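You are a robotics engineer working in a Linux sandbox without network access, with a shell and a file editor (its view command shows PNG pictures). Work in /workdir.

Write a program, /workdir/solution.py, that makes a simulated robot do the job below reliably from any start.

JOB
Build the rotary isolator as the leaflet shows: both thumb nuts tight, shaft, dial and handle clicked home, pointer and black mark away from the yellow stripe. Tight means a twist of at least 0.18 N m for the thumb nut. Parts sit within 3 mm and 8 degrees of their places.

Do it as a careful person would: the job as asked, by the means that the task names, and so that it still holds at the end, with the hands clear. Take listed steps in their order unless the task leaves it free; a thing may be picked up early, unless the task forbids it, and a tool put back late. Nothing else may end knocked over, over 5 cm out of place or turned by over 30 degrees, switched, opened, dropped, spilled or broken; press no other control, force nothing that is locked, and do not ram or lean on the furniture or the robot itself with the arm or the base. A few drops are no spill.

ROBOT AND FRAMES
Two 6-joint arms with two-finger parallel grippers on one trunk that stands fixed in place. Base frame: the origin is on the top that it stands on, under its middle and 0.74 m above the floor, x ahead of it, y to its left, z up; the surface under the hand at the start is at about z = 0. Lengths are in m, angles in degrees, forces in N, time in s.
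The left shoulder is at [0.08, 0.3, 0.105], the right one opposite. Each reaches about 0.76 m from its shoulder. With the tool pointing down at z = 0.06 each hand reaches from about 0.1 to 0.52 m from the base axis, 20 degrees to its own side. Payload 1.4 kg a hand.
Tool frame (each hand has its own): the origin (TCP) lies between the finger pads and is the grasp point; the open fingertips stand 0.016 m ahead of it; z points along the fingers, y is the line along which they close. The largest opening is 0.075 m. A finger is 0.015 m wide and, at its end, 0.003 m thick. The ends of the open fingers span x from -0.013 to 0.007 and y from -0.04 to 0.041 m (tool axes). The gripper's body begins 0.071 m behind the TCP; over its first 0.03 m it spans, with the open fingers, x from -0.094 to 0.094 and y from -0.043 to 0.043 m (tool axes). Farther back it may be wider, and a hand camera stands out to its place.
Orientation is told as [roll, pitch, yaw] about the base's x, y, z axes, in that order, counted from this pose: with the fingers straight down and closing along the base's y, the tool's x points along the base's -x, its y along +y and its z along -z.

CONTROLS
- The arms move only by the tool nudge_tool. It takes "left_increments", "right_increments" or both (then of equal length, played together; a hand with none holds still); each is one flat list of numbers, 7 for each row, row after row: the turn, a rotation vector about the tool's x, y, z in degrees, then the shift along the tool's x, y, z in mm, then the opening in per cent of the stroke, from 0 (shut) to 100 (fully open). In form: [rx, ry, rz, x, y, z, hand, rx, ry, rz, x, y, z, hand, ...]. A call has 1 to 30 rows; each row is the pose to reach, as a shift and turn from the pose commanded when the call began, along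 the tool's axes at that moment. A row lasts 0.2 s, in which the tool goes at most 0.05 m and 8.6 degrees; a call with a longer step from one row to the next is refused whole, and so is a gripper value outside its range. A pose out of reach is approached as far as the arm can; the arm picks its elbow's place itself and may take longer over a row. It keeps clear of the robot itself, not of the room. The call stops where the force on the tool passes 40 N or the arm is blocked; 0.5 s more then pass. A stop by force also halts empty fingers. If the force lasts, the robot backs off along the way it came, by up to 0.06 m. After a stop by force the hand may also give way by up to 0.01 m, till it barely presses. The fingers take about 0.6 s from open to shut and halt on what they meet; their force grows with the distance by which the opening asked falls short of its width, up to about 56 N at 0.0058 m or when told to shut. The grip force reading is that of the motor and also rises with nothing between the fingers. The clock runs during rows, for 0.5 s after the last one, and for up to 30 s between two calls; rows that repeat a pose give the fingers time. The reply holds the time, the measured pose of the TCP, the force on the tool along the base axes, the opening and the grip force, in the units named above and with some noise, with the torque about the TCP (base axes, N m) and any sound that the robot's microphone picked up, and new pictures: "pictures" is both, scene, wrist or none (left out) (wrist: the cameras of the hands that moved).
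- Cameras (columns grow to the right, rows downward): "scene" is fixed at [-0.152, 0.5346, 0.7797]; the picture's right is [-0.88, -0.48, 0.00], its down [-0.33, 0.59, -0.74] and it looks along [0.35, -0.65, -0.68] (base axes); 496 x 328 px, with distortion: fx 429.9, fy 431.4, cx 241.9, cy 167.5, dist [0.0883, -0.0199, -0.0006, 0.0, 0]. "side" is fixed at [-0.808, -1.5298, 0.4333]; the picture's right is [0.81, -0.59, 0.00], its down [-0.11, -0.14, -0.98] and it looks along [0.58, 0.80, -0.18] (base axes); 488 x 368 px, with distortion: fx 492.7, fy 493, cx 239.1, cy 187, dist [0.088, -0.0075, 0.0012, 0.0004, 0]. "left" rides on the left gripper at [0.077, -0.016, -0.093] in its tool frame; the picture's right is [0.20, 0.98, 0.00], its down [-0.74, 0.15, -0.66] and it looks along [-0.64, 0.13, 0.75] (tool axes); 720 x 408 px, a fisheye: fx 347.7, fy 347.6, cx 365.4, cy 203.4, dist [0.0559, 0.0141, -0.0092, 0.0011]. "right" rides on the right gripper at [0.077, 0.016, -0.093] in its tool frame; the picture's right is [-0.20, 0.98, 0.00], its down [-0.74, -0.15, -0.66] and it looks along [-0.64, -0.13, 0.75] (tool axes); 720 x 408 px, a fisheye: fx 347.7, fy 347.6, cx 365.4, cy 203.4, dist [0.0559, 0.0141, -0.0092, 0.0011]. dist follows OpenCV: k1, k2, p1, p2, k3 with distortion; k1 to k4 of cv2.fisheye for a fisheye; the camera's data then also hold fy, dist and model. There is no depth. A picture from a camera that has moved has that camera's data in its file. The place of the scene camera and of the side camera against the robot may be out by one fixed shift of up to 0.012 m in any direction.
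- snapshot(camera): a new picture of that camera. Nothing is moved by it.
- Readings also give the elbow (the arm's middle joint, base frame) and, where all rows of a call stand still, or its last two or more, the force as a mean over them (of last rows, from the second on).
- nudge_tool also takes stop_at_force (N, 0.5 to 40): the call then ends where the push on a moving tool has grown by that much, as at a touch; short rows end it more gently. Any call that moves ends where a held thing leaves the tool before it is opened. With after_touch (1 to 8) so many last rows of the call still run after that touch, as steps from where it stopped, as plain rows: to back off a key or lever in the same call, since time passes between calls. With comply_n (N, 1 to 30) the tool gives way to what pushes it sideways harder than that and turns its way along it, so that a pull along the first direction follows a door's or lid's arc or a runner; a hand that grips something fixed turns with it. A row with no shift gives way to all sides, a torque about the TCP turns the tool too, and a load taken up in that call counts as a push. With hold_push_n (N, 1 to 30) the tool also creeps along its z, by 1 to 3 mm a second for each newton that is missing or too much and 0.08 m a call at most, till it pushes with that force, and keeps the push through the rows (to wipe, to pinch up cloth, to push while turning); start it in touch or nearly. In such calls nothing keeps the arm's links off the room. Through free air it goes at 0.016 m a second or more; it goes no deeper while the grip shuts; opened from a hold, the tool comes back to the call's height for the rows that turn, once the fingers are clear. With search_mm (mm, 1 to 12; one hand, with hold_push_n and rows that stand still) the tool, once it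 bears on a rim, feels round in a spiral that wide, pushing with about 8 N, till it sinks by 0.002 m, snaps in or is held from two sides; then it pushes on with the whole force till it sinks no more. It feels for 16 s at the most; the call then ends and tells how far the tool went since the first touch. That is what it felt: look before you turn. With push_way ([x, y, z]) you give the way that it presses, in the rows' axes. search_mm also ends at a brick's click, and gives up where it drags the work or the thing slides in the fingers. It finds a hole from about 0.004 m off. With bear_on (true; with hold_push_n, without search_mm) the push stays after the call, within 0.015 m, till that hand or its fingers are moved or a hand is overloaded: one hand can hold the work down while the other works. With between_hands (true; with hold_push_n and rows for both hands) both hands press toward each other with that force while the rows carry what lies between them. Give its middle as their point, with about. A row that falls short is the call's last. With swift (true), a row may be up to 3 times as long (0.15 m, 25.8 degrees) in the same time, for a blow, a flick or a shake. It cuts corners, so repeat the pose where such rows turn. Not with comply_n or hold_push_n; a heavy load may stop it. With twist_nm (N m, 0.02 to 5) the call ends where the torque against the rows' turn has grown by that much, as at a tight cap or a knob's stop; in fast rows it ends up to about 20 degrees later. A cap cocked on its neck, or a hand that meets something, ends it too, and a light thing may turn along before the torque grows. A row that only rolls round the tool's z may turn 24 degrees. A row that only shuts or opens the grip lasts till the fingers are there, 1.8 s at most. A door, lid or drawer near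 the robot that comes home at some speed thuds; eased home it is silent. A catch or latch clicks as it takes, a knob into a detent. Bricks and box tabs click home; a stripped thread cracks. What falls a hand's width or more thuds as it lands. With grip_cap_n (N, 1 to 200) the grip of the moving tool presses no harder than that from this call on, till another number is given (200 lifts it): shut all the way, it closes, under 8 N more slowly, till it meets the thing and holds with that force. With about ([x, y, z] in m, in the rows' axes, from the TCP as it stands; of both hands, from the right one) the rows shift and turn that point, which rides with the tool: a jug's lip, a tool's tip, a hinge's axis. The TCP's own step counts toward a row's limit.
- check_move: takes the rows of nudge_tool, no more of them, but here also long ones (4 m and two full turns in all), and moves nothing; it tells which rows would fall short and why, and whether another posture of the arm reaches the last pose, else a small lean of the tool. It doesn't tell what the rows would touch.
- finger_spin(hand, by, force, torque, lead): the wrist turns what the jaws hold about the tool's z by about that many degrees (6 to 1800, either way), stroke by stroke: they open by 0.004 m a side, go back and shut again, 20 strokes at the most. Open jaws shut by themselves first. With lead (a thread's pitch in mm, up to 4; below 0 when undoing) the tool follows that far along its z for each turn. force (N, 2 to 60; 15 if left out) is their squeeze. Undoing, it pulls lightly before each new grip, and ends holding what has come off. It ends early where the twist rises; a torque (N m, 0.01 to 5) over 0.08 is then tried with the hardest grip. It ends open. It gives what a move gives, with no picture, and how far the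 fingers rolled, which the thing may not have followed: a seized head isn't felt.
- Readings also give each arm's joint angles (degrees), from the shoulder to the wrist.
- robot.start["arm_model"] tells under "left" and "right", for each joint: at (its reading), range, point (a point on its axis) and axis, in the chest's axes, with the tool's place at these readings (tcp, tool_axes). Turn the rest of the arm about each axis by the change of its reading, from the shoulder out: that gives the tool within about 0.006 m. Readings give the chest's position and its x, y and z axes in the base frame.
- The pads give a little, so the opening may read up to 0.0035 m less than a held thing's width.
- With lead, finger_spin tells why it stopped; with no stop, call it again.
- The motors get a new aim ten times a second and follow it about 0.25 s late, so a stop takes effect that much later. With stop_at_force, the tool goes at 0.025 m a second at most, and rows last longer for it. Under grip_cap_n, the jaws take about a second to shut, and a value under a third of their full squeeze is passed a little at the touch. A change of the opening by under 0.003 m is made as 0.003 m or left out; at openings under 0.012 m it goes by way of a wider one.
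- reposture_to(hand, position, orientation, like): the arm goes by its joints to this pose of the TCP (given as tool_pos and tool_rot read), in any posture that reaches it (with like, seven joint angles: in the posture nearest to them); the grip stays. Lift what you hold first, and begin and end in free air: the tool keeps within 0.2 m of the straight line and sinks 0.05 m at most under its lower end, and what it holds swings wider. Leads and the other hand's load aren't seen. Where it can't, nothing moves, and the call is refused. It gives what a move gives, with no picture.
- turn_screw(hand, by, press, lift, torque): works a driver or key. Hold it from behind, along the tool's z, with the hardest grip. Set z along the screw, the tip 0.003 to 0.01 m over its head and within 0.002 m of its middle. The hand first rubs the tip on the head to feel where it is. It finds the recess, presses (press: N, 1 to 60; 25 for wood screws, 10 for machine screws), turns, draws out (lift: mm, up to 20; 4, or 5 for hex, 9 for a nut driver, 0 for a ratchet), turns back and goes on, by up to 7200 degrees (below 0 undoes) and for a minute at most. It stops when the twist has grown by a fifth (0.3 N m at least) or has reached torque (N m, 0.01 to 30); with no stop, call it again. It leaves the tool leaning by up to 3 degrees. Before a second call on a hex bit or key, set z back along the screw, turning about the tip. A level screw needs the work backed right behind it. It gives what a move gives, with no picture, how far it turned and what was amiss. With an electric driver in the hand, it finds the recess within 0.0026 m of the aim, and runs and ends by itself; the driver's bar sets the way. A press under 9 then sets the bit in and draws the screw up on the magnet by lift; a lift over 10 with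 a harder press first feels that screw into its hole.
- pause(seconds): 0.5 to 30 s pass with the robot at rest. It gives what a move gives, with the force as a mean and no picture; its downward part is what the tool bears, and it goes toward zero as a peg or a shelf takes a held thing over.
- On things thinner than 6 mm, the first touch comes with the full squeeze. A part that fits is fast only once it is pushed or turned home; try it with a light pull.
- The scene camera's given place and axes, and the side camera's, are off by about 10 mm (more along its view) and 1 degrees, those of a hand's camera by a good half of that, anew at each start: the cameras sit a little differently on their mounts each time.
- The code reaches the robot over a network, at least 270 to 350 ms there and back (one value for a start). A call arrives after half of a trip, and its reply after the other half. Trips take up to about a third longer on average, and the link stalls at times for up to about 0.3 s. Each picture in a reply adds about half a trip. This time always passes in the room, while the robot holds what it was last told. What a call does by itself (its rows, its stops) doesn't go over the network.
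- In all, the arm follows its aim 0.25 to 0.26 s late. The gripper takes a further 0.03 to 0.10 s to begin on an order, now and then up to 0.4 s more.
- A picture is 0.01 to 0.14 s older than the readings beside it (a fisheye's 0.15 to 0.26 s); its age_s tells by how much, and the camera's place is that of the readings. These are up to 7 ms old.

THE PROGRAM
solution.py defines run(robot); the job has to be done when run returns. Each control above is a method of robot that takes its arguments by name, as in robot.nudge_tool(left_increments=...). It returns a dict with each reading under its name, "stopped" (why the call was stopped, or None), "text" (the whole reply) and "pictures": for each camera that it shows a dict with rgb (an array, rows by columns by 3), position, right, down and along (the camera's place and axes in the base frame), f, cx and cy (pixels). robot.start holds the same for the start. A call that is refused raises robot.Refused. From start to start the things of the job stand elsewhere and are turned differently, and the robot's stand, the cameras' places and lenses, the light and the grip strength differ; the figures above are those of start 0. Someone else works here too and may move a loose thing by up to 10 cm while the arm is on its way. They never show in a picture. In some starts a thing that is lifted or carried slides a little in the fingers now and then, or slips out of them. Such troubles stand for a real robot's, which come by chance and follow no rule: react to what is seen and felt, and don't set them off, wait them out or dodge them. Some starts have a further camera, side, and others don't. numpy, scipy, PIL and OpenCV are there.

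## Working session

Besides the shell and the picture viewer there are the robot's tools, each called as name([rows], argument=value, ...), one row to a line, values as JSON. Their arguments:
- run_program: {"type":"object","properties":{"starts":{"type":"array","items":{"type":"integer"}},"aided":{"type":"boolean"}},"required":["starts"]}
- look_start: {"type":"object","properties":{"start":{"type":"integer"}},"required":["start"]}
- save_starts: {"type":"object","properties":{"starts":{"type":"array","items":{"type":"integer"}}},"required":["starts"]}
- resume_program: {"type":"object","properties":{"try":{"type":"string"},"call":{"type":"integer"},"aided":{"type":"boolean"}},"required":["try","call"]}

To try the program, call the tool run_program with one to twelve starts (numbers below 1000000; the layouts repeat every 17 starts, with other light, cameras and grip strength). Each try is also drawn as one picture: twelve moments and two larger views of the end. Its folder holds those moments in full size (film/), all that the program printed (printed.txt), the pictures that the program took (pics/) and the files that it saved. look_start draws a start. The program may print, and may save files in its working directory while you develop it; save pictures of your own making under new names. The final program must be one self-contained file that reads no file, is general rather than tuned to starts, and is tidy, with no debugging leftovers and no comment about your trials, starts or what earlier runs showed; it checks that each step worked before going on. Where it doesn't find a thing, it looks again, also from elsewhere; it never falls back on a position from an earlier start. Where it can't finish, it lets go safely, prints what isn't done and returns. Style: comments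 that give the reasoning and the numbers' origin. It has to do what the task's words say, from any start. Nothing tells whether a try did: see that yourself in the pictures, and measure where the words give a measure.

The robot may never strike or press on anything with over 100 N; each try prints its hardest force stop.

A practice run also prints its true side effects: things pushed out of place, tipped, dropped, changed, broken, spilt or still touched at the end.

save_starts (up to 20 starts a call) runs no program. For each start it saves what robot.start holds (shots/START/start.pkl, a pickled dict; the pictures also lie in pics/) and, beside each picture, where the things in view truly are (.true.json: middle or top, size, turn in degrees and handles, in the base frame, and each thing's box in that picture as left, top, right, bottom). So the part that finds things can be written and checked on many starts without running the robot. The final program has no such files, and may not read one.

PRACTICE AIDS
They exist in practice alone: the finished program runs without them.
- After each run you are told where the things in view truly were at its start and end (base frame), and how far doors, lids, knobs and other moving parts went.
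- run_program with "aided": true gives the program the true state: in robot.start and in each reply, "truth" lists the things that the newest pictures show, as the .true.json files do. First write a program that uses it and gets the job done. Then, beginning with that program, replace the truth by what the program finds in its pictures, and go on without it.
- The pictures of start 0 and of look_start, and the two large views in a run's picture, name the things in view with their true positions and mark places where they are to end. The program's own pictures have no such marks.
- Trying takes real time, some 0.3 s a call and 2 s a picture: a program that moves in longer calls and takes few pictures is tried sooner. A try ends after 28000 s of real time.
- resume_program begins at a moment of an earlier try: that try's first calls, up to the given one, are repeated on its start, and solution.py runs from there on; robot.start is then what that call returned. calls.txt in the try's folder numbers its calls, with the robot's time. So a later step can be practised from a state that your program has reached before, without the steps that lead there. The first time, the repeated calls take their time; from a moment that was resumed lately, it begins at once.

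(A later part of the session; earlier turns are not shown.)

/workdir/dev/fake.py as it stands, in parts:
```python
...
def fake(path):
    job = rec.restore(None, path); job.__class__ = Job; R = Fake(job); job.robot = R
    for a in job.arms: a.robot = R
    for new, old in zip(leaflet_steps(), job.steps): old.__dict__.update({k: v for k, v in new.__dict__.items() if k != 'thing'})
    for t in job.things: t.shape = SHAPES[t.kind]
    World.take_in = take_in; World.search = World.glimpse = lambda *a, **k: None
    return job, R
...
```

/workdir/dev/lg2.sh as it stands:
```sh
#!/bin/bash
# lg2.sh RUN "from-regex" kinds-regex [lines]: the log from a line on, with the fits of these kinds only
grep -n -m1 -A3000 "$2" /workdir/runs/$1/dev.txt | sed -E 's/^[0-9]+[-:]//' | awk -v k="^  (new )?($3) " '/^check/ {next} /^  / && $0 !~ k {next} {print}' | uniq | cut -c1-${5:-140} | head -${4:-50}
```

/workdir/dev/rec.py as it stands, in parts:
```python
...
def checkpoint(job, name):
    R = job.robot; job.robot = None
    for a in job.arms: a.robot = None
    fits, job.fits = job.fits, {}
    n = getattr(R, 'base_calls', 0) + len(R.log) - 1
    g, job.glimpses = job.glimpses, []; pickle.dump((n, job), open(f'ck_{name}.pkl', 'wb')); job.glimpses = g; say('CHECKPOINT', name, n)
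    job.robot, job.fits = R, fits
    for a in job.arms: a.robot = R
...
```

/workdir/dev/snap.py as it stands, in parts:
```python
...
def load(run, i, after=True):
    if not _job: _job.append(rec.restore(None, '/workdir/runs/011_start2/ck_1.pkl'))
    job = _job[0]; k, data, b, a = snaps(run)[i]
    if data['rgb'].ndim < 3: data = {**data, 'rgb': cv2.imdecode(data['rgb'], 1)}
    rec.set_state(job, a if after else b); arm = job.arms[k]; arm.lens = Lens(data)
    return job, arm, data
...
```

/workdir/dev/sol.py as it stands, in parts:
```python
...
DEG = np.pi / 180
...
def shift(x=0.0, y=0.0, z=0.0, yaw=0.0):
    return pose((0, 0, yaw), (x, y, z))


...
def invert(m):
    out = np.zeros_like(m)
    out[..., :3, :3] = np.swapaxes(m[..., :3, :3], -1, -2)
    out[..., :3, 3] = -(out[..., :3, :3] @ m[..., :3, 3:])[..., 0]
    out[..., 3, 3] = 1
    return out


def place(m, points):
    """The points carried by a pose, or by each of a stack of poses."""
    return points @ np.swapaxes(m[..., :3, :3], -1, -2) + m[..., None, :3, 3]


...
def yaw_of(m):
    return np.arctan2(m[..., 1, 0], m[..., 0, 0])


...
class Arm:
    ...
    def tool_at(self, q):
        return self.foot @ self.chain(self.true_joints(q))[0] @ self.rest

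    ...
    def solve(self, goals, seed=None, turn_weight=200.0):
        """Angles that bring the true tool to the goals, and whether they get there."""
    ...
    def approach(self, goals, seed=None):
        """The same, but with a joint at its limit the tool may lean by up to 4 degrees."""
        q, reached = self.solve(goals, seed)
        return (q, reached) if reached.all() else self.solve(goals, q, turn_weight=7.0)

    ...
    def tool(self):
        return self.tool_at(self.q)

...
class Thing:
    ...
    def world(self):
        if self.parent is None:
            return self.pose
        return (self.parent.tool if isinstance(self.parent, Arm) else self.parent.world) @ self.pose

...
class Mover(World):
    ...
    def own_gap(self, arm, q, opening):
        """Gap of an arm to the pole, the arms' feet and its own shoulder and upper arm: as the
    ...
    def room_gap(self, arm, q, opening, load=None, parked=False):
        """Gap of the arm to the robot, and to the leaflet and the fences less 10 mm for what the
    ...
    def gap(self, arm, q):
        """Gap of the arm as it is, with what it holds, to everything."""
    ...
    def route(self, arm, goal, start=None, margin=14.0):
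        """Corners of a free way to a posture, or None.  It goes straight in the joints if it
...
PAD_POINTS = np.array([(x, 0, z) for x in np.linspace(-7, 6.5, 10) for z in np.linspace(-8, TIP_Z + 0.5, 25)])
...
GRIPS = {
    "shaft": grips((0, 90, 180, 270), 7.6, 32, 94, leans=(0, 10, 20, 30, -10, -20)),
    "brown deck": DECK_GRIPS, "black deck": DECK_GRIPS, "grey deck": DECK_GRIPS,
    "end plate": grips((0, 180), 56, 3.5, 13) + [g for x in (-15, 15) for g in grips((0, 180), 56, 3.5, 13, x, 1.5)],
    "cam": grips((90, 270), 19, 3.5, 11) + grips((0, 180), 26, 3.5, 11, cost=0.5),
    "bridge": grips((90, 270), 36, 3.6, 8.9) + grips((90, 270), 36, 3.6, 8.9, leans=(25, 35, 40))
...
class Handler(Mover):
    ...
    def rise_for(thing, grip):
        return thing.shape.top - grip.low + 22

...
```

```bash
cd /workdir; grep -E "^slot" runs/036_start32/dev.txt | head -24 | cut -c1-60 | paste - - ; for r in 35 36 37 41 42 43 44 45 47 49; do echo "== $r"; grep -E "^slot" runs/036_start$r/dev.txt | head -14 | sed -E 's/slot +\[ *//; s/\]//' | awk '{printf "(%s %s %s r%s) ", $1,$2,$3,$4}'; echo; done; cd dev; python snap.py 036_start32 87,89 260,60,480,260 3.3
```

```text
slot  [ 0.27  0.32 -0.01  0.09 -0.03  0.02]	slot  [0.32 0.4  1.13 0.1  0.05 0.33]
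slot  [0.37 0.45 1.1  0.19 0.18 0.19]	slot  [-2.41 -0.28  2.97 -0.09 -0.12  0.03]
slot  [-0.42  0.06  1.35  0.09  0.02  0.13]	slot  [0.54 1.04 1.32 0.08 0.24 0.14]
slot  [-0.24  1.67  2.33  0.06  0.28 -0.13]	slot  [ 0.15  4.67  3.71  1.87 -0.32  0.39]
slot  [ 0.27  2.36  3.62 -0.88  0.24  0.19]	slot  [ 0.41  1.46  2.61 -0.1  -0.06  0.51]
slot  [ 0.42  2.81  2.58  0.07 -0.03  0.13]	slot  [-0.7  -1.07  3.86  0.01 -0.21 -0.02]
slot  [ 0.03  0.03  3.74 -0.15  0.04  0.41]	slot  [ 0.54  1.81  2.43  0.33 -0.14  0.11]
slot  [1.   0.89 3.13 0.53 0.57 0.28]	slot  [ 0.33  0.02  3.58  0.    0.09 -0.1 ]
slot  [ 3.99 -0.42  3.89 -0.44 -0.8   0.14]	slot  [-0.45  0.72  2.5  -0.22 -0.13 -0.08]
slot  [ 0.64  1.67  2.12 -0.29 -0.13  0.03]	slot  [ 0.08 -1.24  3.45 -0.2  -0.22  0.13]
slot  [ 0.13  0.96  2.37 -0.17 -0.34  0.09]	slot  [0.07 1.65 2.17 0.13 0.22 0.14]
slot  [-0.36  1.22  2.51 -0.02  0.4  -0.04]	slot  [ 0.9   2.31  2.47  0.04 -0.28  0.37]
== 35
(-0.16 0.44 0.93 r0.22) (-0.2 0.65 0.97 r-0.17) (0.38 0.31 1.13 r0.47) (-0.5 0.44 1. r0.29) (0.6 0.53 1.1 r0.21) (-0.43 0.59 1.09 r0.09) (0.34 -0.21 1.35 r-0.18) (0.5 -0.27 1.41 r0.26) (-0.78 1.22 1.65 r-0.02) (0.81 0. 1.68 r-0.02) (-0.68 0.21 2.03 r0.57) (0.45 -0.86 1.78 r-0.05) (-0.93 -0.56 1.52 r0.26) (-0.65 2.05 2.93 r-0.74) 
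== 36
(-0.06 -0.62 0.15 r-0.2) (-0.13 0.4 1.39 r-0.46) (-0.12 1.91 1.75 r-0.17) (0.03 -0.02 1.83 r0.32) (-0.36 0.19 1.92 r0.03) (0.67 -0.03 2.07 r0.13) (-0.5 0.08 1.2 r-8.97) 
== 37
(-0.25 0.63 0.33 r-0.08) (0.07 -0.08 0.25 r-0.08) (-0.17 -0.33 0.28 r-0.28) 
== 41
(0.37 0.84 0.06 r0.1) (-0.36 0.72 -0.23 r0.22) (0.2 -0.47 -0.45 r-0.01) 
== 42
(1.1 0.04 1.69 r0.05) (0.28 0.95 -0.01 r-0.28) (0.78 0.23 0.41 r0.55) (0.22 -0.17 0.11 r0.11) 
== 43
(-0.35 -0.54 1.6 r-0.11) (-0.99 0.34 1.37 r0.52) (1.28 0.73 1.84 r0.6) (1.03 0.66 1.43 r0.22) (-0.92 0.76 1.77 r0.24) (0.68 -1. 1.28 r0.5) (0.1 0.75 0.25 r0.1) 
== 44
(-0.66 0.25 1.29 r0.31) (-0.62 0.28 0.1 r-0.06) (0.7 -0.81 1.38 r0.33) (-0.57 3.63 2.68 r0.49) (-1.03 -1.02 1.67 r0.03) (0.24 0.85 2.21 r-0.31) (-0.53 1.15 1.77 r0.3) (0.62 -0.69 1.89 r0.46) (-0.94 1.41 2.2 r-0.03) (-0.87 0.97 1.7 r0.65) (0.17 -0.38 -0.18 r-0.15) 
== 45
(0.24 -0.03 1.46 r0.14) (0.68 0.93 0.17 r-0.3) (1.3 -0.43 2.09 r0.28) (-0.51 0.94 1.68 r-0.04) (-0.39 -1.31 1.56 r0.28) (-0.76 -0.19 1.65 r-0.6) (1.15 -0.46 1.7 r-0.01) (1.19 -1.24 1.85 r-0.01) (-0. -0.14 0.79 r0.15) 
== 47
(0.6 0.07 -0.11 r0.15) (-0.24 0.52 0.11 r-0.33) (0.37 0.48 0.46 r0.27) 
== 49
(-0.67 -0.53 0.34 r-0.05) (-0.29 0.21 0.81 r-0.1) (-0.79 1.56 1.36 r0.09) (-0.48 0.3 1.23 r0.41) (-0.53 0.19 1.36 r-0.09) (2.56 -0.59 2.95 r-0.37) (-0.61 1.52 1.32 r-0.21) (-0.83 1.72 1.52 r0.14) (0.42 0.67 1.42 r-0.11) (0.41 0.61 1.51 r0.) (0.59 1.93 1.7 r-0.35) (-0.16 -1.92 3.19 r-0.28) (-0.32 0.7 1.46 r0.26) (0.43 1.75 1.55 r-0.33) 
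291
```

View /workdir/v/a.png

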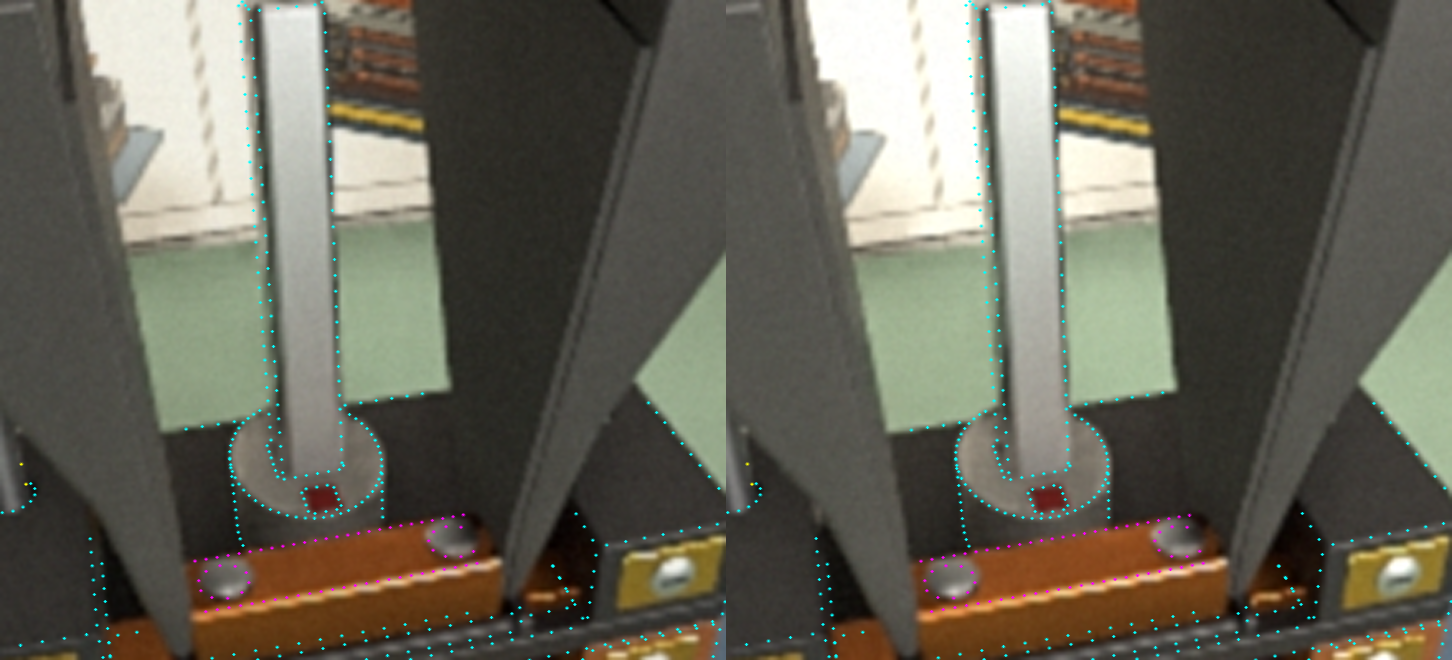

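```bash
cd /workdir/dev; cat > t36.py <<'E'
import sys, re, snap
from sol import *
for run in sys.argv[1:]:
    pic = None; out = []
    for l in open(f'/workdir/runs/{run}/dev.txt'):
        if l.startswith('PIC'): pic = int(l.split()[1])
        if l.startswith('sink'): f = l.split('[')[2].split(']')[0].split()[-1]
        if l.startswith('STEP'): out.append('|')
        if l.startswith('slot'):
            v = [float(x) for x in l.split('[')[1].split(']')[0].split()]
            job, arm, _ = snap.load(run, pic); b = arm.held
            tip = place(invert(b.pose), PAD_POINTS)[:, 2].min()
            out.append(f'({v[0]:.1f} {v[1]:.1f} z{v[2]:.1f} tip{tip + v[2]:.1f} f{float(f):.0f})')
    s = re.sub(r'(\| )+', '| ', ' '.join(out) + ' '); print(run, s[:640])
E
python t36.py 036_start3{2,5,6,7} 036_start4{1,2,3,4,5,7,9}
```

```text
036_start32 | (0.3 0.3 z-0.0 tip3.4 f5) | (0.3 0.4 z1.1 tip3.9 f6) (0.4 0.5 z1.1 tip3.8 f7) (-2.4 -0.3 z3.0 tip5.5 f8) (-0.4 0.1 z1.4 tip3.8 f6) (0.5 1.0 z1.3 tip3.8 f8) (-0.2 1.7 z2.3 tip4.8 f6) (0.1 4.7 z3.7 tip4.0 f8) (0.3 2.4 z3.6 tip4.4 f10) | (0.4 1.5 z2.6 tip3.9 f9) (0.4 2.8 z2.6 tip3.8 f8) (-0.7 -1.1 z3.9 tip5.1 f9) (0.0 0.0 z3.7 tip5.0 f14) (0.5 1.8 z2.4 tip3.8 f6) (1.0 0.9 z3.1 tip4.5 f8) (0.3 0.0 z3.6 tip5.0 f9) (4.0 -0.4 z3.9 tip5.3 f8) | (-0.5 0.7 z2.5 tip4.0 f9) (0.6 1.7 z2.1 tip3.6 f14) (0.1 -1.2 z3.5 tip5.0 f10) (0.1 1.0 z2.4 tip3.9 f8) (0.1 1.6 z2.2 tip3.7 f8) (-0.4 1.2 z2.5 tip4.1 f5) (0.9 2.3 z2.5 tip4.0 f5) (0.7 0.3 z2.3 tip
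036_start35 | (-0.2 0.4 z0.9 tip3.3 f13) (-0.2 0.7 z1.0 tip3.3 f9) (0.4 0.3 z1.1 tip3.4 f8) (-0.5 0.4 z1.0 tip3.2 f8) (0.6 0.5 z1.1 tip3.3 f8) (-0.4 0.6 z1.1 tip3.3 f8) | (0.3 -0.2 z1.4 tip4.1 f10) (0.5 -0.3 z1.4 tip4.0 f12) (-0.8 1.2 z1.6 tip4.2 f12) (0.8 0.0 z1.7 tip4.1 f12) (-0.7 0.2 z2.0 tip4.4 f8) (0.5 -0.9 z1.8 tip4.1 f13) | (-0.9 -0.6 z1.5 tip4.1 f6) (-0.7 2.0 z2.9 tip5.5 f-0) (0.4 -3.0 z3.2 tip5.9 f11) (-0.8 -0.1 z1.2 tip3.8 f11) (0.6 -1.5 z2.0 tip4.7 f10) (-0.8 -0.2 z1.0 tip3.7 f12) | 
036_start36 | (-0.1 -0.6 z0.1 tip3.6 f9) | (-0.1 0.4 z1.4 tip4.0 f6) (-0.1 1.9 z1.8 tip4.0 f12) (0.0 -0.0 z1.8 tip4.0 f9) (-0.4 0.2 z1.9 tip4.0 f13) (0.7 -0.0 z2.1 tip4.1 f8) (-0.5 0.1 z1.2 tip5.2 f7) | 
036_start37 | (-0.2 0.6 z0.3 tip5.4 f7) | (0.1 -0.1 z0.2 tip3.3 f7) | (-0.2 -0.3 z0.3 tip3.3 f10) | 
036_start41 | (0.4 0.8 z0.1 tip3.3 f7) | (-0.4 0.7 z-0.2 tip3.9 f6) | (0.2 -0.5 z-0.5 tip3.7 f3) | 
036_start42 | (1.1 0.0 z1.7 tip5.6 f11) (0.3 0.9 z-0.0 tip4.0 f5) | (0.8 0.2 z0.4 tip3.3 f8) | (0.2 -0.2 z0.1 tip4.5 f9) | 
036_start43 | (-0.3 -0.5 z1.6 tip3.5 f6) (-1.0 0.3 z1.4 tip3.3 f6) (1.3 0.7 z1.8 tip3.7 f10) (1.0 0.7 z1.4 tip3.3 f10) (-0.9 0.8 z1.8 tip3.6 f8) (0.7 -1.0 z1.3 tip3.1 f11) | (0.1 0.8 z0.2 tip3.9 f10) | 
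036_start44 | (-0.7 0.2 z1.3 tip4.1 f9) (-0.6 0.3 z0.1 tip2.9 f12) | (0.7 -0.8 z1.4 tip3.6 f11) (-0.6 3.6 z2.7 tip4.8 f16) (-1.0 -1.0 z1.7 tip3.7 f7) (0.2 0.8 z2.2 tip4.1 f8) (-0.5 1.1 z1.8 tip3.6 f8) (0.6 -0.7 z1.9 tip3.7 f10) (-0.9 1.4 z2.2 tip4.0 f8) (-0.9 1.0 z1.7 tip3.5 f10) | (0.2 -0.4 z-0.2 tip3.9 f10) | 
036_start45 | (0.2 -0.0 z1.5 tip4.7 f6) (0.7 0.9 z0.2 tip3.4 f12) | (1.3 -0.4 z2.1 tip4.1 f6) (-0.5 0.9 z1.7 tip3.6 f9) (-0.4 -1.3 z1.6 tip3.5 f8) (-0.8 -0.2 z1.6 tip3.6 f10) (1.1 -0.5 z1.7 tip3.6 f6) (1.2 -1.2 z1.9 tip3.7 f7) | (-0.0 -0.1 z0.8 tip3.5 f10) | 
036_start47 | (0.6 0.1 z-0.1 tip4.6 f6) | (-0.2 0.5 z0.1 tip3.4 f6) | (0.4 0.5 z0.5 tip3.6 f7) | 
036_start49 | (-0.7 -0.5 z0.3 tip2.9 f6) | (-0.3 0.2 z0.8 tip3.7 f9) (-0.8 1.6 z1.4 tip4.0 f8) (-0.5 0.3 z1.2 tip3.8 f7) (-0.5 0.2 z1.4 tip3.9 f7) (2.6 -0.6 z3.0 tip5.4 f8) (-0.6 1.5 z1.3 tip3.8 f8) (-0.8 1.7 z1.5 tip3.9 f9) (0.4 0.7 z1.4 tip3.8 f11) | (0.4 0.6 z1.5 tip3.8 f8) (0.6 1.9 z1.7 tip4.0 f8) (-0.2 -1.9 z3.2 tip5.5 f9) (-0.3 0.7 z1.5 tip3.7 f6) (0.4 1.8 z1.6 tip3.8 f8) (-2.8 0.7 z3.1 tip5.4 f9) (0.3 -1.4 z2.8 tip5.0 f12) (-0.4 0.8 z1.6 tip3.8 f8) | 
```

```bash
cd /workdir; cat runs/036_start35/printed.txt | uniq -c | head -20; grep -n "CHECKPOINT" runs/036_start35/dev.txt | sed 's/CHECKPOINT//' | tr '\n' ' '; echo; bash dev/lg2.sh 036_start35 "^free" "nut" 400 170 | grep -vE "^PIC|^settle|^  nut" | sed -n '1,200p' | awk 'NR<8 || /TROUBLE|STEP|CALL/ || NR>22' | head -60
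```

```text
      1 bridge: the bridge is no longer where it was seen
      4 black deck: the black deck can't be taken from this side
      7 nut: the fingers did not close on the nut
      1 nut: the right arm was stopped: stopped in row 2 (right hand): the force on the tool passed its limit at 40 N (the readings are from after the stop); the comman
      4 nut: the fingers did not close on the nut
      1 STOP the nut could not be fitted
      1 done 12 cpu 127 wall 2580 MB 286
249: e 52 365: 1 90 535: 2 154 644: 3 186 954: 4 266 1182: 5 336 1285: 6 366 1642: 7 454 1727: 8 490 1821: 9 519 2207: 10 608 2286: 11 644 2492: 12 736 
free  -345.0 130.0
stroke  128.91 21.0 23.8 [-0.2 -2.4  3. ] [0.49 0.02 0.04] 
back  True [-38.13  -0.18  74.33] [-1.65  0.59  1.39] [ 317.57 -186.23] -45.33
stroke  128.24 21.0 24.2 [-4.  -0.7 -0.4] [ 0.06 -0.25  0.08] 
back  True [-38.12  -0.18  73.87] [ 4.69  2.16 -2.66] [ 317.59 -182.8 ] -47.94
stroke  129.25 21.0 25.0 [ 1.6  0.1 13.5] [ 0.18 -0.25  0.06] 
back  True [-38.14  -0.17  73.59] [-1.88  0.99  1.99] [ 317.66 -182.65] -48.08
back  True [-38.21  -0.24  70.77] [-0.97 -1.12  0.76] [ 319.09 -176.24] -54.24
stroke  127.86 21.0 25.0 [ 2.1 -0.4  4.6] [ 0.33 -0.13  0.04] 
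back  True [-38.22  -0.24  70.42] [-0.2   1.02  0.22] [ 319.4  -175.66] -54.0
stroke  127.89 21.0 24.6 [3.4 0.5 8.1] [0.26 0.04 0.07] 
back  True [-38.22  -0.24  70.04] [-0.71 -0.27  0.59] [ 319.53 -175.71] -53.99
stroke  128.62 10.0 24.2 [2.5 1.2 5. ] [0.19 0.09 0.07] 
back  True [-38.23  -0.26  69.63] [ 0.98 -0.56 -1.61] [ 319.07 -175.79] -53.93
stroke  128.96 10.0 23.0 [-2.2 -1.2  8.7] [-0.1  -0.2   0.05] 
back  True [-38.23  -0.25  69.25] [-0.1   1.09  0.36] [ 319.02 -175.55] -53.99
stroke  128.7 10.0 23.0 [3.2 1.4 8.3] [ 0.06 -0.1   0.06] 
back  True [-38.23  -0.27  68.95] [-0.01 -1.19  1.13] [ 319.35 -175.88] -54.03
stroke  128.47 10.0 24.2 [3.  1.7 6. ] [ 0.07 -0.12  0.07] 
back  True [-38.22  -0.27  68.78] [-0.13  1.93 -0.92] [ 319.06 -175.01] -53.85
CALL 731 1472.3 stopped in row 4 (right hand): the torque grew by the amount asked; the commanded pose is now the measured one
stroke  22.08 10.0 24.6 [1.1 3.8 4.4] [-0.28  0.18 -0.16] ): the torque grew by 
back  True [-38.22  -0.26  68.78] [-0.11  0.29  0.76] [ 318.94 -176.2 ] -54.43
CALL 734 1482.5 stopped in row 14 (right hand): the torque grew by the amount asked; the commanded pose is now the measured one
stroke  30.72 2.5 23.0 [-0.6  0.5  1.4] [-0.26  0.2   0.  ] d): the torque grew by
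tight  True [-38.2   -0.21  68.96]
CHECKPOINT 12 736
STEP  nut 0
fetch  nut ((0.0, 150, 15, 0, 0, 0), np.float64(1.6))
shut  23.8 49.7
slides  [0.81 0.76 0.76]
held  [   1.62   -0.26   22.26  -43.6  -159.78    5.21]
held  [   1.78   -0.27   22.04  -43.99 -159.7     4.95]
at  [-0.74  0.63 19.78  0.17  0.22 -0.06]
held  [   1.9    -0.28   21.88  -44.13 -159.62    4.81]
sink  [-1.8   0.26  1.02] [-0.6 -1.2  1.2] None
held  [   1.9    -0.28   21.88  -44.13 -159.62    4.81]
sink  [-1.8   0.15  0.62] [-1.  -1.9  5.8] None
held  [   1.9    -0.28   21.88  -44.13 -159.62    4.81]
at  [-1.96  0.29  4.09 -0.13  0.49  0.34]
sink  [-1.6   0.25  3.51] [-0.6 -0.3 11. ] None
held  [   1.9    -0.28   21.88  -44.13 -159.62    4.81]
at  [-1.71  0.34  3.5  -0.18  0.41  0.35]
fitted  False [ 0. -0.  0.  0.  0.  0.]
free  -65.0 160.0
TROUBLE  the fingers did not close on the nut
STEP  nut 1
free  -65.0 160.0
TROUBLE  the fingers did not close on the nut
STEP  nut 2
free  -65.0 160.0
TROUBLE  the fingers did not close on the nut
STEP  nut 3
free  -65.0 160.0
TROUBLE  the fingers did not close on the nut
STEP  nut 4
free  -65.0 160.0
TROUBLE  the fingers did not close on the nut
STEP  nut 5
free  -65.0 160.0
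```

```bash
cd /workdir; cat runs/036_start43/printed.txt | uniq -c | head -20; grep -n "CHECKPOINT" runs/036_start43/dev.txt | sed 's/CHECKPOINT//' | tr '\n' ' '; echo; grep -A60 "^CHECKPOINT 7" runs/036_start43/dev.txt | grep -vE "^  [a-z ]+ [rl] m=|^PIC" | cut -c1-260 | head -40
```

```text
      1 shaft: the right arm finds no free way
      1 brown deck: the right arm was stopped: stopped in row 6 (right hand): the held thing left the tool; the commanded pose is now the measured one
      1 brown deck: the right arm finds no free way
      1 cam: the right arm was stopped: stopped in row 7 (right hand): the held thing left the tool; the commanded pose is now the measured one
      1 bridge: the fingers don't get down round the bridge
      6 grey deck: the right arm finds no free way
      1 grey deck: the left arm finds no free way
      1 grey deck: the right arm finds no free way
      1 grey deck: the left arm finds no free way
      1 grey deck: the right arm finds no free way
      1 grey deck: the left arm finds no free way
      1 grey deck: the right arm finds no free way
      1 STOP the grey deck could not be fitted
      1 done 7 cpu 135 wall 1129 MB 272
169: e 24 305: 1 78 521: 2 158 738: 3 227 1099: 4 333 1202: 5 371 1305: 6 404 1399: 7 430 
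CHECKPOINT 7 430
STEP  grey deck 0
fetch  grey deck ((37, 180, 0, 0, 0, 0), np.float64(7.6))
check  every row is in reach
TROUBLE  the right arm finds no free way
STEP  grey deck 1
fetch  grey deck ((37, 180, 0, 0, 0, 0), np.float64(11.1))
TROUBLE  the right arm finds no free way
STEP  grey deck 2
fetch  grey deck ((37, 180, 0, 0, 0, 0), np.float64(14.6))
TROUBLE  the right arm finds no free way
STEP  grey deck 3
move  grey deck right (37, 180, 10, 0, 0, 0) 7.47 [268.  44.] -30.12
TROUBLE  the right arm finds no free way
STEP  grey deck 4
move  grey deck right (37, 180, 20, 0, 0, 0) 9.57 [226.  89.] 147.74
TROUBLE  the right arm finds no free way
STEP  grey deck 5
move  grey deck right (37, 180, 30, 0, 0, 0) 11.88 [208.  53.] -0.03
TROUBLE  the right arm finds no free way
STEP  grey deck 6
move  grey deck left (-37, 0, -10, 0, 0, 0) 11.75 [205.  -1.] 71.04
TROUBLE  the left arm finds no free way
STEP  grey deck 7
move  grey deck right (37, 180, 10, 0, 0, 0) 13.86 [193.  62.] -2.09
TROUBLE  the right arm finds no free way
STEP  grey deck 8
move  grey deck left (-39, 0, -12, 0, 0, 0) 15.34 [250.  -1.] 53.0
TROUBLE  the left arm finds no free way
STEP  grey deck 9
move  grey deck right (37, 180, 20, 0, 0, 0) 16.07 [193.  56.] 16.7
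TROUBLE  the right arm finds no free way
STEP  grey deck 10
move  grey deck left (-37, 0, -10, 0, 0, 0) 16.77 [184. -10.] 64.01
TROUBLE  the left arm finds no free way
STEP  grey deck 11
move  grey deck right (-39, 180, 0, 0, 0, 0) 18.12 [205.  74.] -3.78
TROUBLE  the right arm finds no free way
```

```bash
cd /workdir/dev; bash lg2.sh 036_start35 "^CHECKPOINT 12" "nut" 60 130 | grep -vE "^settle|^held" | cut -c1-110 | head -48; cat fake.py | head -60
```

```text
CHECKPOINT 12 736
STEP  nut 0
fetch  nut ((0.0, 150, 15, 0, 0, 0), np.float64(1.6))
PIC 200 call 738
  nut            r m=0.74 e=0.73 b=0.83 k=0.66 n=122 r=164 6.24 1.0
PIC 201 call 742
  nut            r m=0.73 e=0.76 b=0.77 k=0.62 n=117 r=153 21.59 1.0
shut  23.8 49.7
PIC 202 call 748
slides  [0.81 0.76 0.76]
  nut            r m=0.72 e=0.83 b=0.66 k=0.53 n=77 r=139 4.62 0.66
PIC 203 call 750
  nut            r m=0.72 e=0.79 b=0.69 k=0.56 n=76 r=138 1.79 0.65
at  [-0.74  0.63 19.78  0.17  0.22 -0.06]
PIC 204 call 753
  nut            r m=0.70 e=0.73 b=0.73 k=0.58 n=77 r=138 1.23 0.66
sink  [-1.8   0.26  1.02] [-0.6 -1.2  1.2] None
sink  [-1.8   0.15  0.62] [-1.  -1.9  5.8] None
at  [-1.96  0.29  4.09 -0.13  0.49  0.34]
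sink  [-1.6   0.25  3.51] [-0.6 -0.3 11. ] None
at  [-1.71  0.34  3.5  -0.18  0.41  0.35]
PIC 205 call 763
  nut            r m=0.17 e=0.26 b=0.09 k=0.07 n=121 r=156 24.0 0.99
PIC 206 call 765
  nut            r m=0.17 e=0.24 b=0.10 k=0.08 n=115 r=152 6.56 0.98
  nut            r m=0.26 e=0.30 b=0.24 k=0.19 n=91 r=154 39.24 0.75
PIC 207 call 767
  nut            r m=0.17 e=0.21 b=0.14 k=0.11 n=112 r=130 12.04 1.0
  nut            r m=0.22 e=0.31 b=0.15 k=0.12 n=109 r=125 18.52 0.93
PIC 208 call 769
  nut            r m=0.12 e=0.12 b=0.13 k=0.10 n=122 r=166 13.96 1.0
fitted  False [ 0. -0.  0.  0.  0.  0.]
free  -65.0 160.0
PIC 209 call 771
  nut            r m=0.82 e=0.77 b=0.95 k=0.76 n=114 r=197 1.56 0.93
  nut            r m=0.21 e=0.25 b=0.18 k=0.14 n=117 r=166 7.88 1.0
"""a kinematic stand-in for the robot with perfect sight, to test the planning from a checkpoint"""
import sys, time, pickle, traceback, rec, sol
from sol import *
class Fake:
    class Refused(Exception): pass
    def __init__(s, job): s.job = job; s.cmd = {}; s.calls = 0; s.pics = 0; s.rows = 0; s.log = []; s.base_calls = 0
    def check_move(s, **k): return {'text': 'every row is in reach'}
    def reply(s, a, T, q, width):
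        p = a.side + '_'; j = np.zeros(7); j[JOINTS] = q / DEG
        return {p + 'tool_pos': T[:3, 3] / 1000, p + 'tool_rot': Rotation.from_matrix(T[:3, :3] @ FINGERS_DOWN).as_euler('xyz', degrees=True), p + 'joint angles': j,
                p + 'width': width / 1000, p + 'contact_force': [0, 0, 0], p + 'grip_force': 0, p + 'moment': [0, 0, 0], 'stopped': None, 'text': 'heard: snap', 'pictures': {a.side: None}}
    def nudge_tool(s, **k):
        a = s.job.arms['left_increments' in k]; r = np.array(k[a.side + '_increments']).reshape(-1, 7); s.calls += 1; s.rows += len(r); s.pics += 'pictures' in k
        assert len(r) <= 30
        d = np.diff(np.vstack([np.zeros(7), r]), axis=0)
        assert k.get("swift") and norm(d[:, :3]).max() < 25 or norm(d[:, 3:6]).max() <= 50 and np.where(norm(d[:, :2]) + norm(d[:, 3:5]) < 1e-2, norm(d[:, :3]) / 24, norm(d[:, :3]) / 8.6).max() <= 1, d
        C = s.cmd.get(a.side, a.read); q = a.q
        for x in r: T = C @ pose(x[:3] * DEG, x[3:6]); q, m = a.descend_on(T, q, 6)
        s.cmd[a.side] = T; w = r[-1, 6] * 0.75
        if w == 0:
            if a.held: w = a.width
            else:
                tool = a.tool_at(q); t = min(s.job.found()[1:], key=lambda t: t.shape.distance(place(invert(t.world) @ tool, np.array([[0, 0, 14.]])))[0])
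                w = min(GRIPS[t.kind] + rough_grips(t.kind), key=lambda g: norm(untwist(invert(t.world @ g.tool) @ tool) * [1, 1, 1, 50, 50, 50])).width - 1.5
        out = s.reply(a, T, q, w)
        if 'twist_nm' in k and min(t.pose[2, 3] for t in s.job.things if t.kind == 'nut' and t.parent is s.job.base and norm(t.middle - a.tool[:3, 3]) < 30) < PLATE_TOP + 0.01: out['stopped'] = 'torque'
        return out
def take_in(self, arm, data): self.fits = {t: None for t in self.found()}
def fake(path):
    job = rec.restore(None, path); job.__class__ = Job; R = Fake(job); job.robot = R
    for a in job.arms: a.robot = R
    for new, old in zip(leaflet_steps(), job.steps): old.__dict__.update({k: v for k, v in new.__dict__.items() if k != 'thing'})
    for t in job.things: t.shape = SHAPES[t.kind]
    World.take_in = take_in; World.search = World.glimpse = lambda *a, **k: None
    return job, R
if __name__ == '__main__':
  for path in sys.argv[1:]:
    job, R = fake('/workdir/runs/' + path); rec.OUT[0] = open('/tmp/fake_' + path.split('/')[0] + '.txt', 'w'); t0 = time.time(); out = []
    for step in job.steps[job.done:]:
        c = R.calls
        try: job.carry_out(step); out.append(f'{step.kind[:5]}:{R.calls - c}')
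        except Trouble as e: out.append(f'{step.kind} TROUBLE {e}'); break
    job.wind_up(); import resource
    print(resource.getrusage(0).ru_maxrss >> 10, 'MB', path, ' '.join(out), f'| {R.calls} calls {R.pics} pics {R.rows} rows {time.time() - t0:.0f} s')
```

```bash
cd /workdir/dev; python snap.py 036_start35 203,204,205,206 200,0,560,300 2
```

```text
221
```

View /workdir/v/a.png

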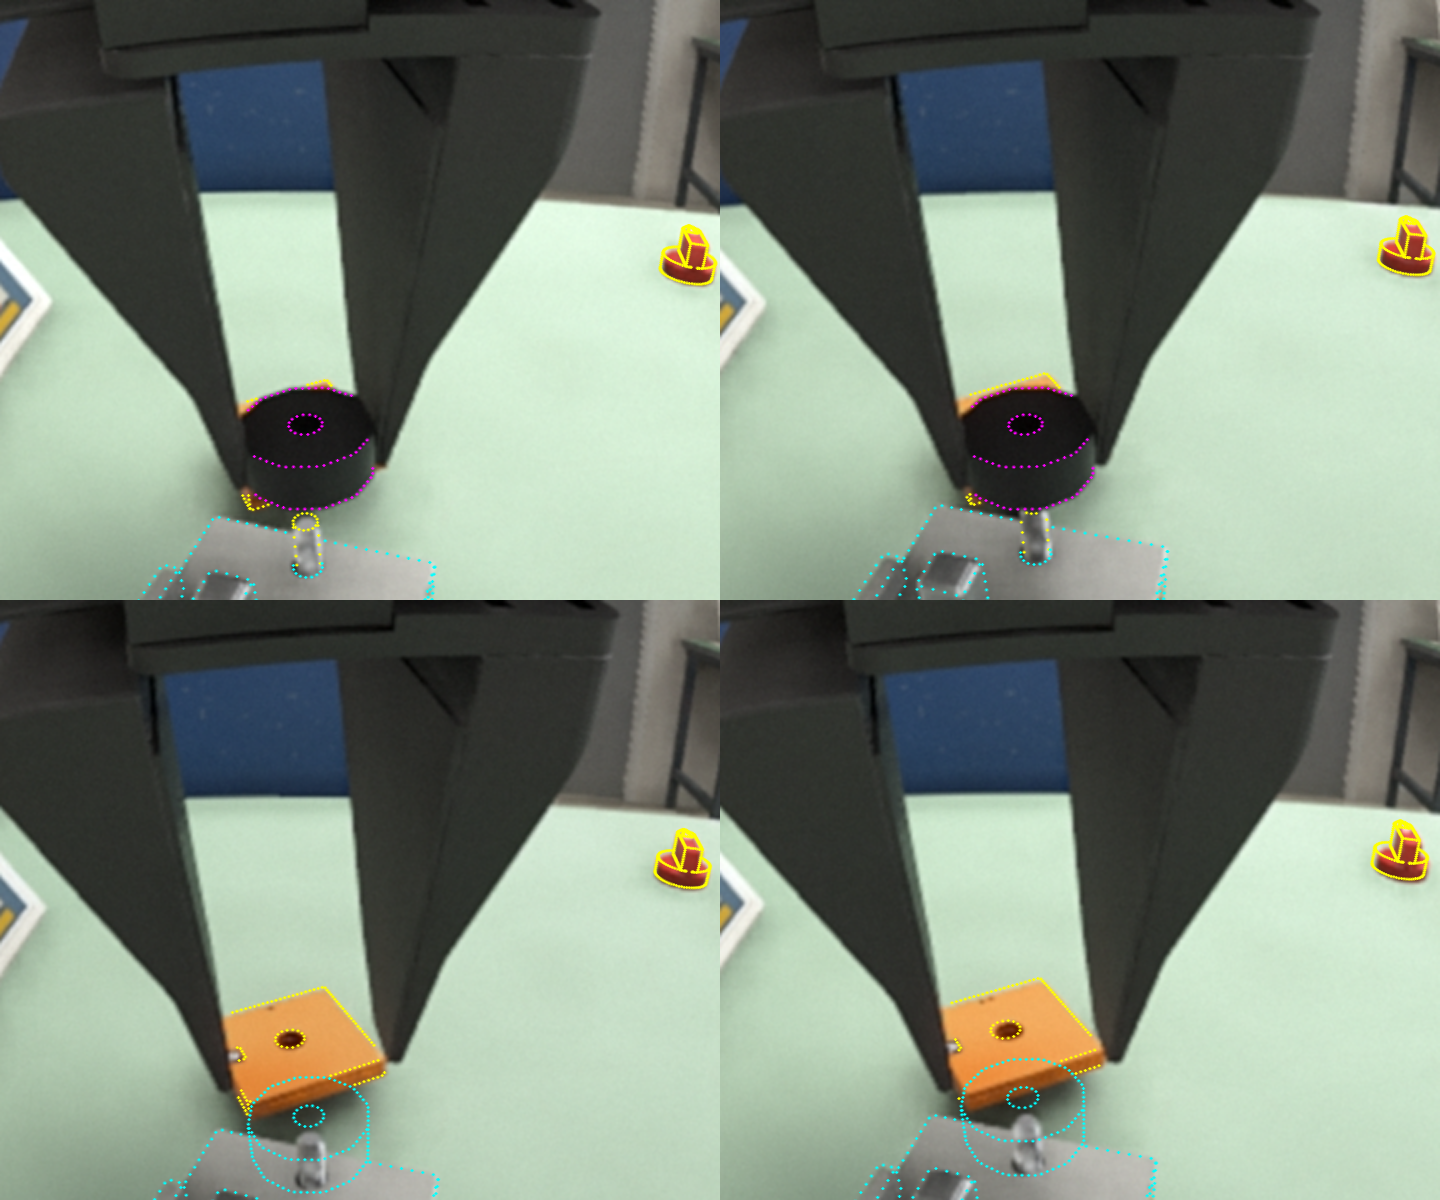

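```bash
cd /workdir/dev; cat > t37.py <<'E'
import sys, re, glob, collections
rows = collections.defaultdict(list)
for d in sorted(glob.glob(f'/workdir/runs/{sys.argv[1]}*')):
    seq = []; kind = None; f = 0
    for l in open(d + '/dev.txt'):
        if l.startswith('STEP'): kind = l[6:].rsplit(' ', 1)[0].strip(); seq = []
        if l.startswith('sink'): f = float(l.split('[')[2].split(']')[0].split()[-1])
        if l.startswith('feel'): seq.append('F'); f = float(l.split('[')[1].split(']')[0].split()[-1])
        if l.startswith('at '): seq.append((float(l.split('[')[1].split(']')[0].split()[2]), f))
        if l.startswith('fitted') and seq:
            v = [float(x) for x in l.split('[')[1].split(']')[0].split()]
            rows[kind.split()[-1]].append(d[-2:] + ':' + ' '.join(s if s == 'F' else f'{s[0]:.1f}/{s[1]:.0f}' for s in seq[(1 if kind == 'nut' else -1):]) + (f' >{v[2]:.1f}' if 'True' in l else ' >?')); seq = []
for k in sys.argv[2:]: print(k, ' | '.join(rows[k]))
E
python t37.py 036 nut cam deck plate; python t37.py 028 nut;  python t37.py 03[0-5] nut
```

```text
nut 35:3.7/0 3.7/0 3.7/0 0.7/0 >-1.2 | 35:4.1/6 4.1/6 4.1/6 3.5/11 >? | 37:5.3/5 F -1.3/6 -1.3/6 -1.0/4 >-0.5 | 37:4.0/2 4.0/2 4.0/2 0.6/1 >-0.4 | 41:3.5/1 3.5/1 3.5/1 0.3/1 >-0.9 | 41:3.0/-0 3.0/-0 3.0/-0 0.3/1 >-0.8 | 42:5.2/5 5.2/5 5.2/5 4.3/8 >-2.8 | 42:3.0/3 3.0/3 3.0/3 -0.8/0 >-2.0 | 42:3.5/5 3.5/5 3.5/5 0.1/2 >-1.2 | 42:2.3/2 2.3/2 2.3/2 -0.3/1 >-0.9 | 44:3.9/1 3.9/1 3.9/1 0.8/1 >-1.2 | 44:3.6/1 3.6/1 3.6/1 0.2/2 >-1.2 | 45:3.9/0 3.9/0 3.9/0 0.2/-2 >-0.8 | 45:3.0/2 3.0/2 3.0/2 0.7/0 >-1.0 | 47:3.8/2 3.8/2 3.8/2 0.8/2 >-1.1 | 47:4.4/1 4.4/1 4.4/1 -0.1/0 >-1.2
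cam 32:1.0/1 >-0.1 | 32:0.6/1 >0.2 | 35:2.9/7 >0.5 | 35:0.5/4 >0.5 | 35:1.0/7 >0.2 | 36:3.7/14 >0.7 | 36:0.9/8 >0.7 | 37:2.4/10 >0.7 | 37:0.7/8 >0.4 | 37:0.7/11 >0.6 | 41:2.7/6 >0.7 | 41:0.7/4 >0.7 | 41:0.7/1 >0.2 | 42:1.3/8 >0.3 | 42:0.2/8 >0.9 | 42:0.6/6 >0.4 | 43:3.6/9 >0.6 | 43:0.7/5 >0.8 | 44:1.8/6 >0.5 | 44:-0.1/4 >0.6 | 44:0.8/4 >0.4 | 45:1.6/10 >0.5 | 45:0.3/8 >0.6 | 45:-0.2/3 >0.4 | 47:1.0/6 >0.8 | 47:0.7/2 >0.5 | 47:0.5/3 >0.3 | 49:0.2/4 >-0.2 | 49:0.8/3 >0.2
deck 32:1.3/5 >0.1 | 32:0.2/3 >-0.7 | 35:2.3/6 >-0.2 | 35:1.8/7 >0.7 | 35:0.5/1 >0.4 | 36:0.4/4 >-0.1 | 36:0.3/1 >0.0 | 37:2.1/6 >1.1 | 37:0.6/1 >-0.1 | 37:0.4/1 >0.1 | 41:0.8/2 >0.6 | 41:0.6/0 >-0.5 | 41:0.7/3 >-0.4 | 42:1.9/9 >-0.2 | 42:0.6/1 >-0.5 | 42:0.7/1 >-0.0 | 43:1.8/6 >1.3 | 43:0.9/9 >-0.3 | 44:1.5/12 >1.4 | 44:0.4/1 >0.1 | 44:0.8/3 >0.5 | 45:1.2/11 >0.3 | 45:0.9/0 >-0.2 | 45:0.8/0 >0.2 | 47:2.6/6 >1.2 | 47:2.8/5 >0.6 | 47:1.1/5 >0.4 | 49:0.7/0 >-0.0 | 49:0.4/1 >-0.3
plate 35:0.4/1 >0.6 | 37:0.1/4 >0.3 | 41:0.6/9 >1.0 | 42:0.7/6 >0.6 | 44:0.8/10 >0.8 | 45:0.6/2 >0.1 | 47:1.0/1 >0.3
nut 30:2.4/2 2.4/2 2.4/2 -1.2/3 >-0.3 | 30:2.8/0 2.8/0 2.8/0 0.2/1 >-0.6 | 31:2.3/0 2.3/0 2.3/0 -0.2/1 >-0.9 | 31:4.3/0 4.3/0 4.3/0 -0.5/1 >-0.7 | 33:2.4/0 2.4/0 2.4/0 -1.0/3 >-0.8 | 33:3.7/1 3.7/1 3.7/1 -1.3/2 >-0.8 | 34:2.4/0 2.4/0 2.4/0 -0.9/0 >-0.8 | 34:2.6/0 2.6/0 2.6/0 -0.9/6 >-0.5 | 38:4.0/1 4.0/1 4.0/1 0.1/1 >-0.5 | 38:4.2/5 4.2/5 4.2/5 -0.8/1 >-1.2 | 39:4.5/0 4.5/0 4.5/0 0.5/1 >-0.8 | 39:3.1/1 3.1/1 3.1/1 0.0/1 >-0.8 | 40:5.5/7 F -1.3/2 -1.3/2 -1.3/0 >-0.7 | 40:3.5/1 3.5/1 3.5/1 0.2/1 >-0.2Traceback (most recent call last):
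  File "/workdir/dev/t37.py", line 5, in <module>
    for l in open(d + '/dev.txt'):
             ~~~~^^^^^^^^^^^^^^^^
FileNotFoundError: [Errno 2] No such file or directory: '/workdir/runs/031_start32/dev.txt'
```

```bash
cd /workdir/dev; cat > t38.py <<'E'
import fake, rec, sys
from sol import *
job, R = fake.fake('/workdir/runs/036_start43/ck_7.pkl'); rec.OUT[0] = sys.stdout
r, l = job.arms
for a in job.arms: print(a.side, a.q / DEG, a.park / DEG, a.tool[:3, 3], job.gap(a, np.array([a.q, a.park])))
t = next(t for t in job.things if t.kind == 'grey deck'); print(t.world[:3, 3], yaw_of(t.world) / DEG)
g = next(g for g in GRIPS['grey deck'] if g.key[:3] == (37, 180, 0))
above = t.world @ g.tool @ shift(z=-job.rise_for(t, g)); q, ok = r.approach(above); print(q / DEG, ok, r.opening, job.gap(r, q[None]), job.room_gap(r, q[None], r.opening), job.room_gap(r, q[None], 72., parked=True), job.own_gap(r, q[None], 72.))
print(job.route(r, q), job.route(r, r.park), job.route(l, l.park))
for h in (25, 55, 90, 130):
    goal = shift(z=max(h - 55, 0)) @ r.tool_at(q) @ shift(z=-min(h, 55)); p = r.solve(goal, q, turn_weight=20.0)[0]; print(h, job.gap(r, p[None]), job.own_gap(r, p[None], r.opening))
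E
python t38.py
```

```text
right [ 35.75  -9.34 115.1   58.68 101.77  37.93] [ 0.21 24.79 72.94 81.76 89.58  0.68] [ 287.51 -142.97  118.43] [16.1 30. ]
left [33.55 -9.14 94.51 81.49 55.09 27.2 ] [  4.23  39.52  68.35  79.02 138.74 -41.71] [196.39  85.67 251.13] [-68.48 -25.42]
[161.81  68.64  -0.25] 87.19829868684786
[77.31 40.72 64.76 75.89 88.55 -7.32] True 40.7 [-81.92] [-81.92] [1.75] [57.58]
check  every row is in reach
None [array([ 0.62, -0.16,  2.01,  1.02,  1.78,  0.66]), array([ 0.65, -0.19,  1.94,  1.13,  1.78,  0.68]), array([0.  , 0.43, 1.27, 1.43, 1.56, 0.01])] None
25 [-92.53] [64.33]
55 [-102.91] [65.67]
90 [-105.49] [64.]
130 [-108.19] [74.16]
```

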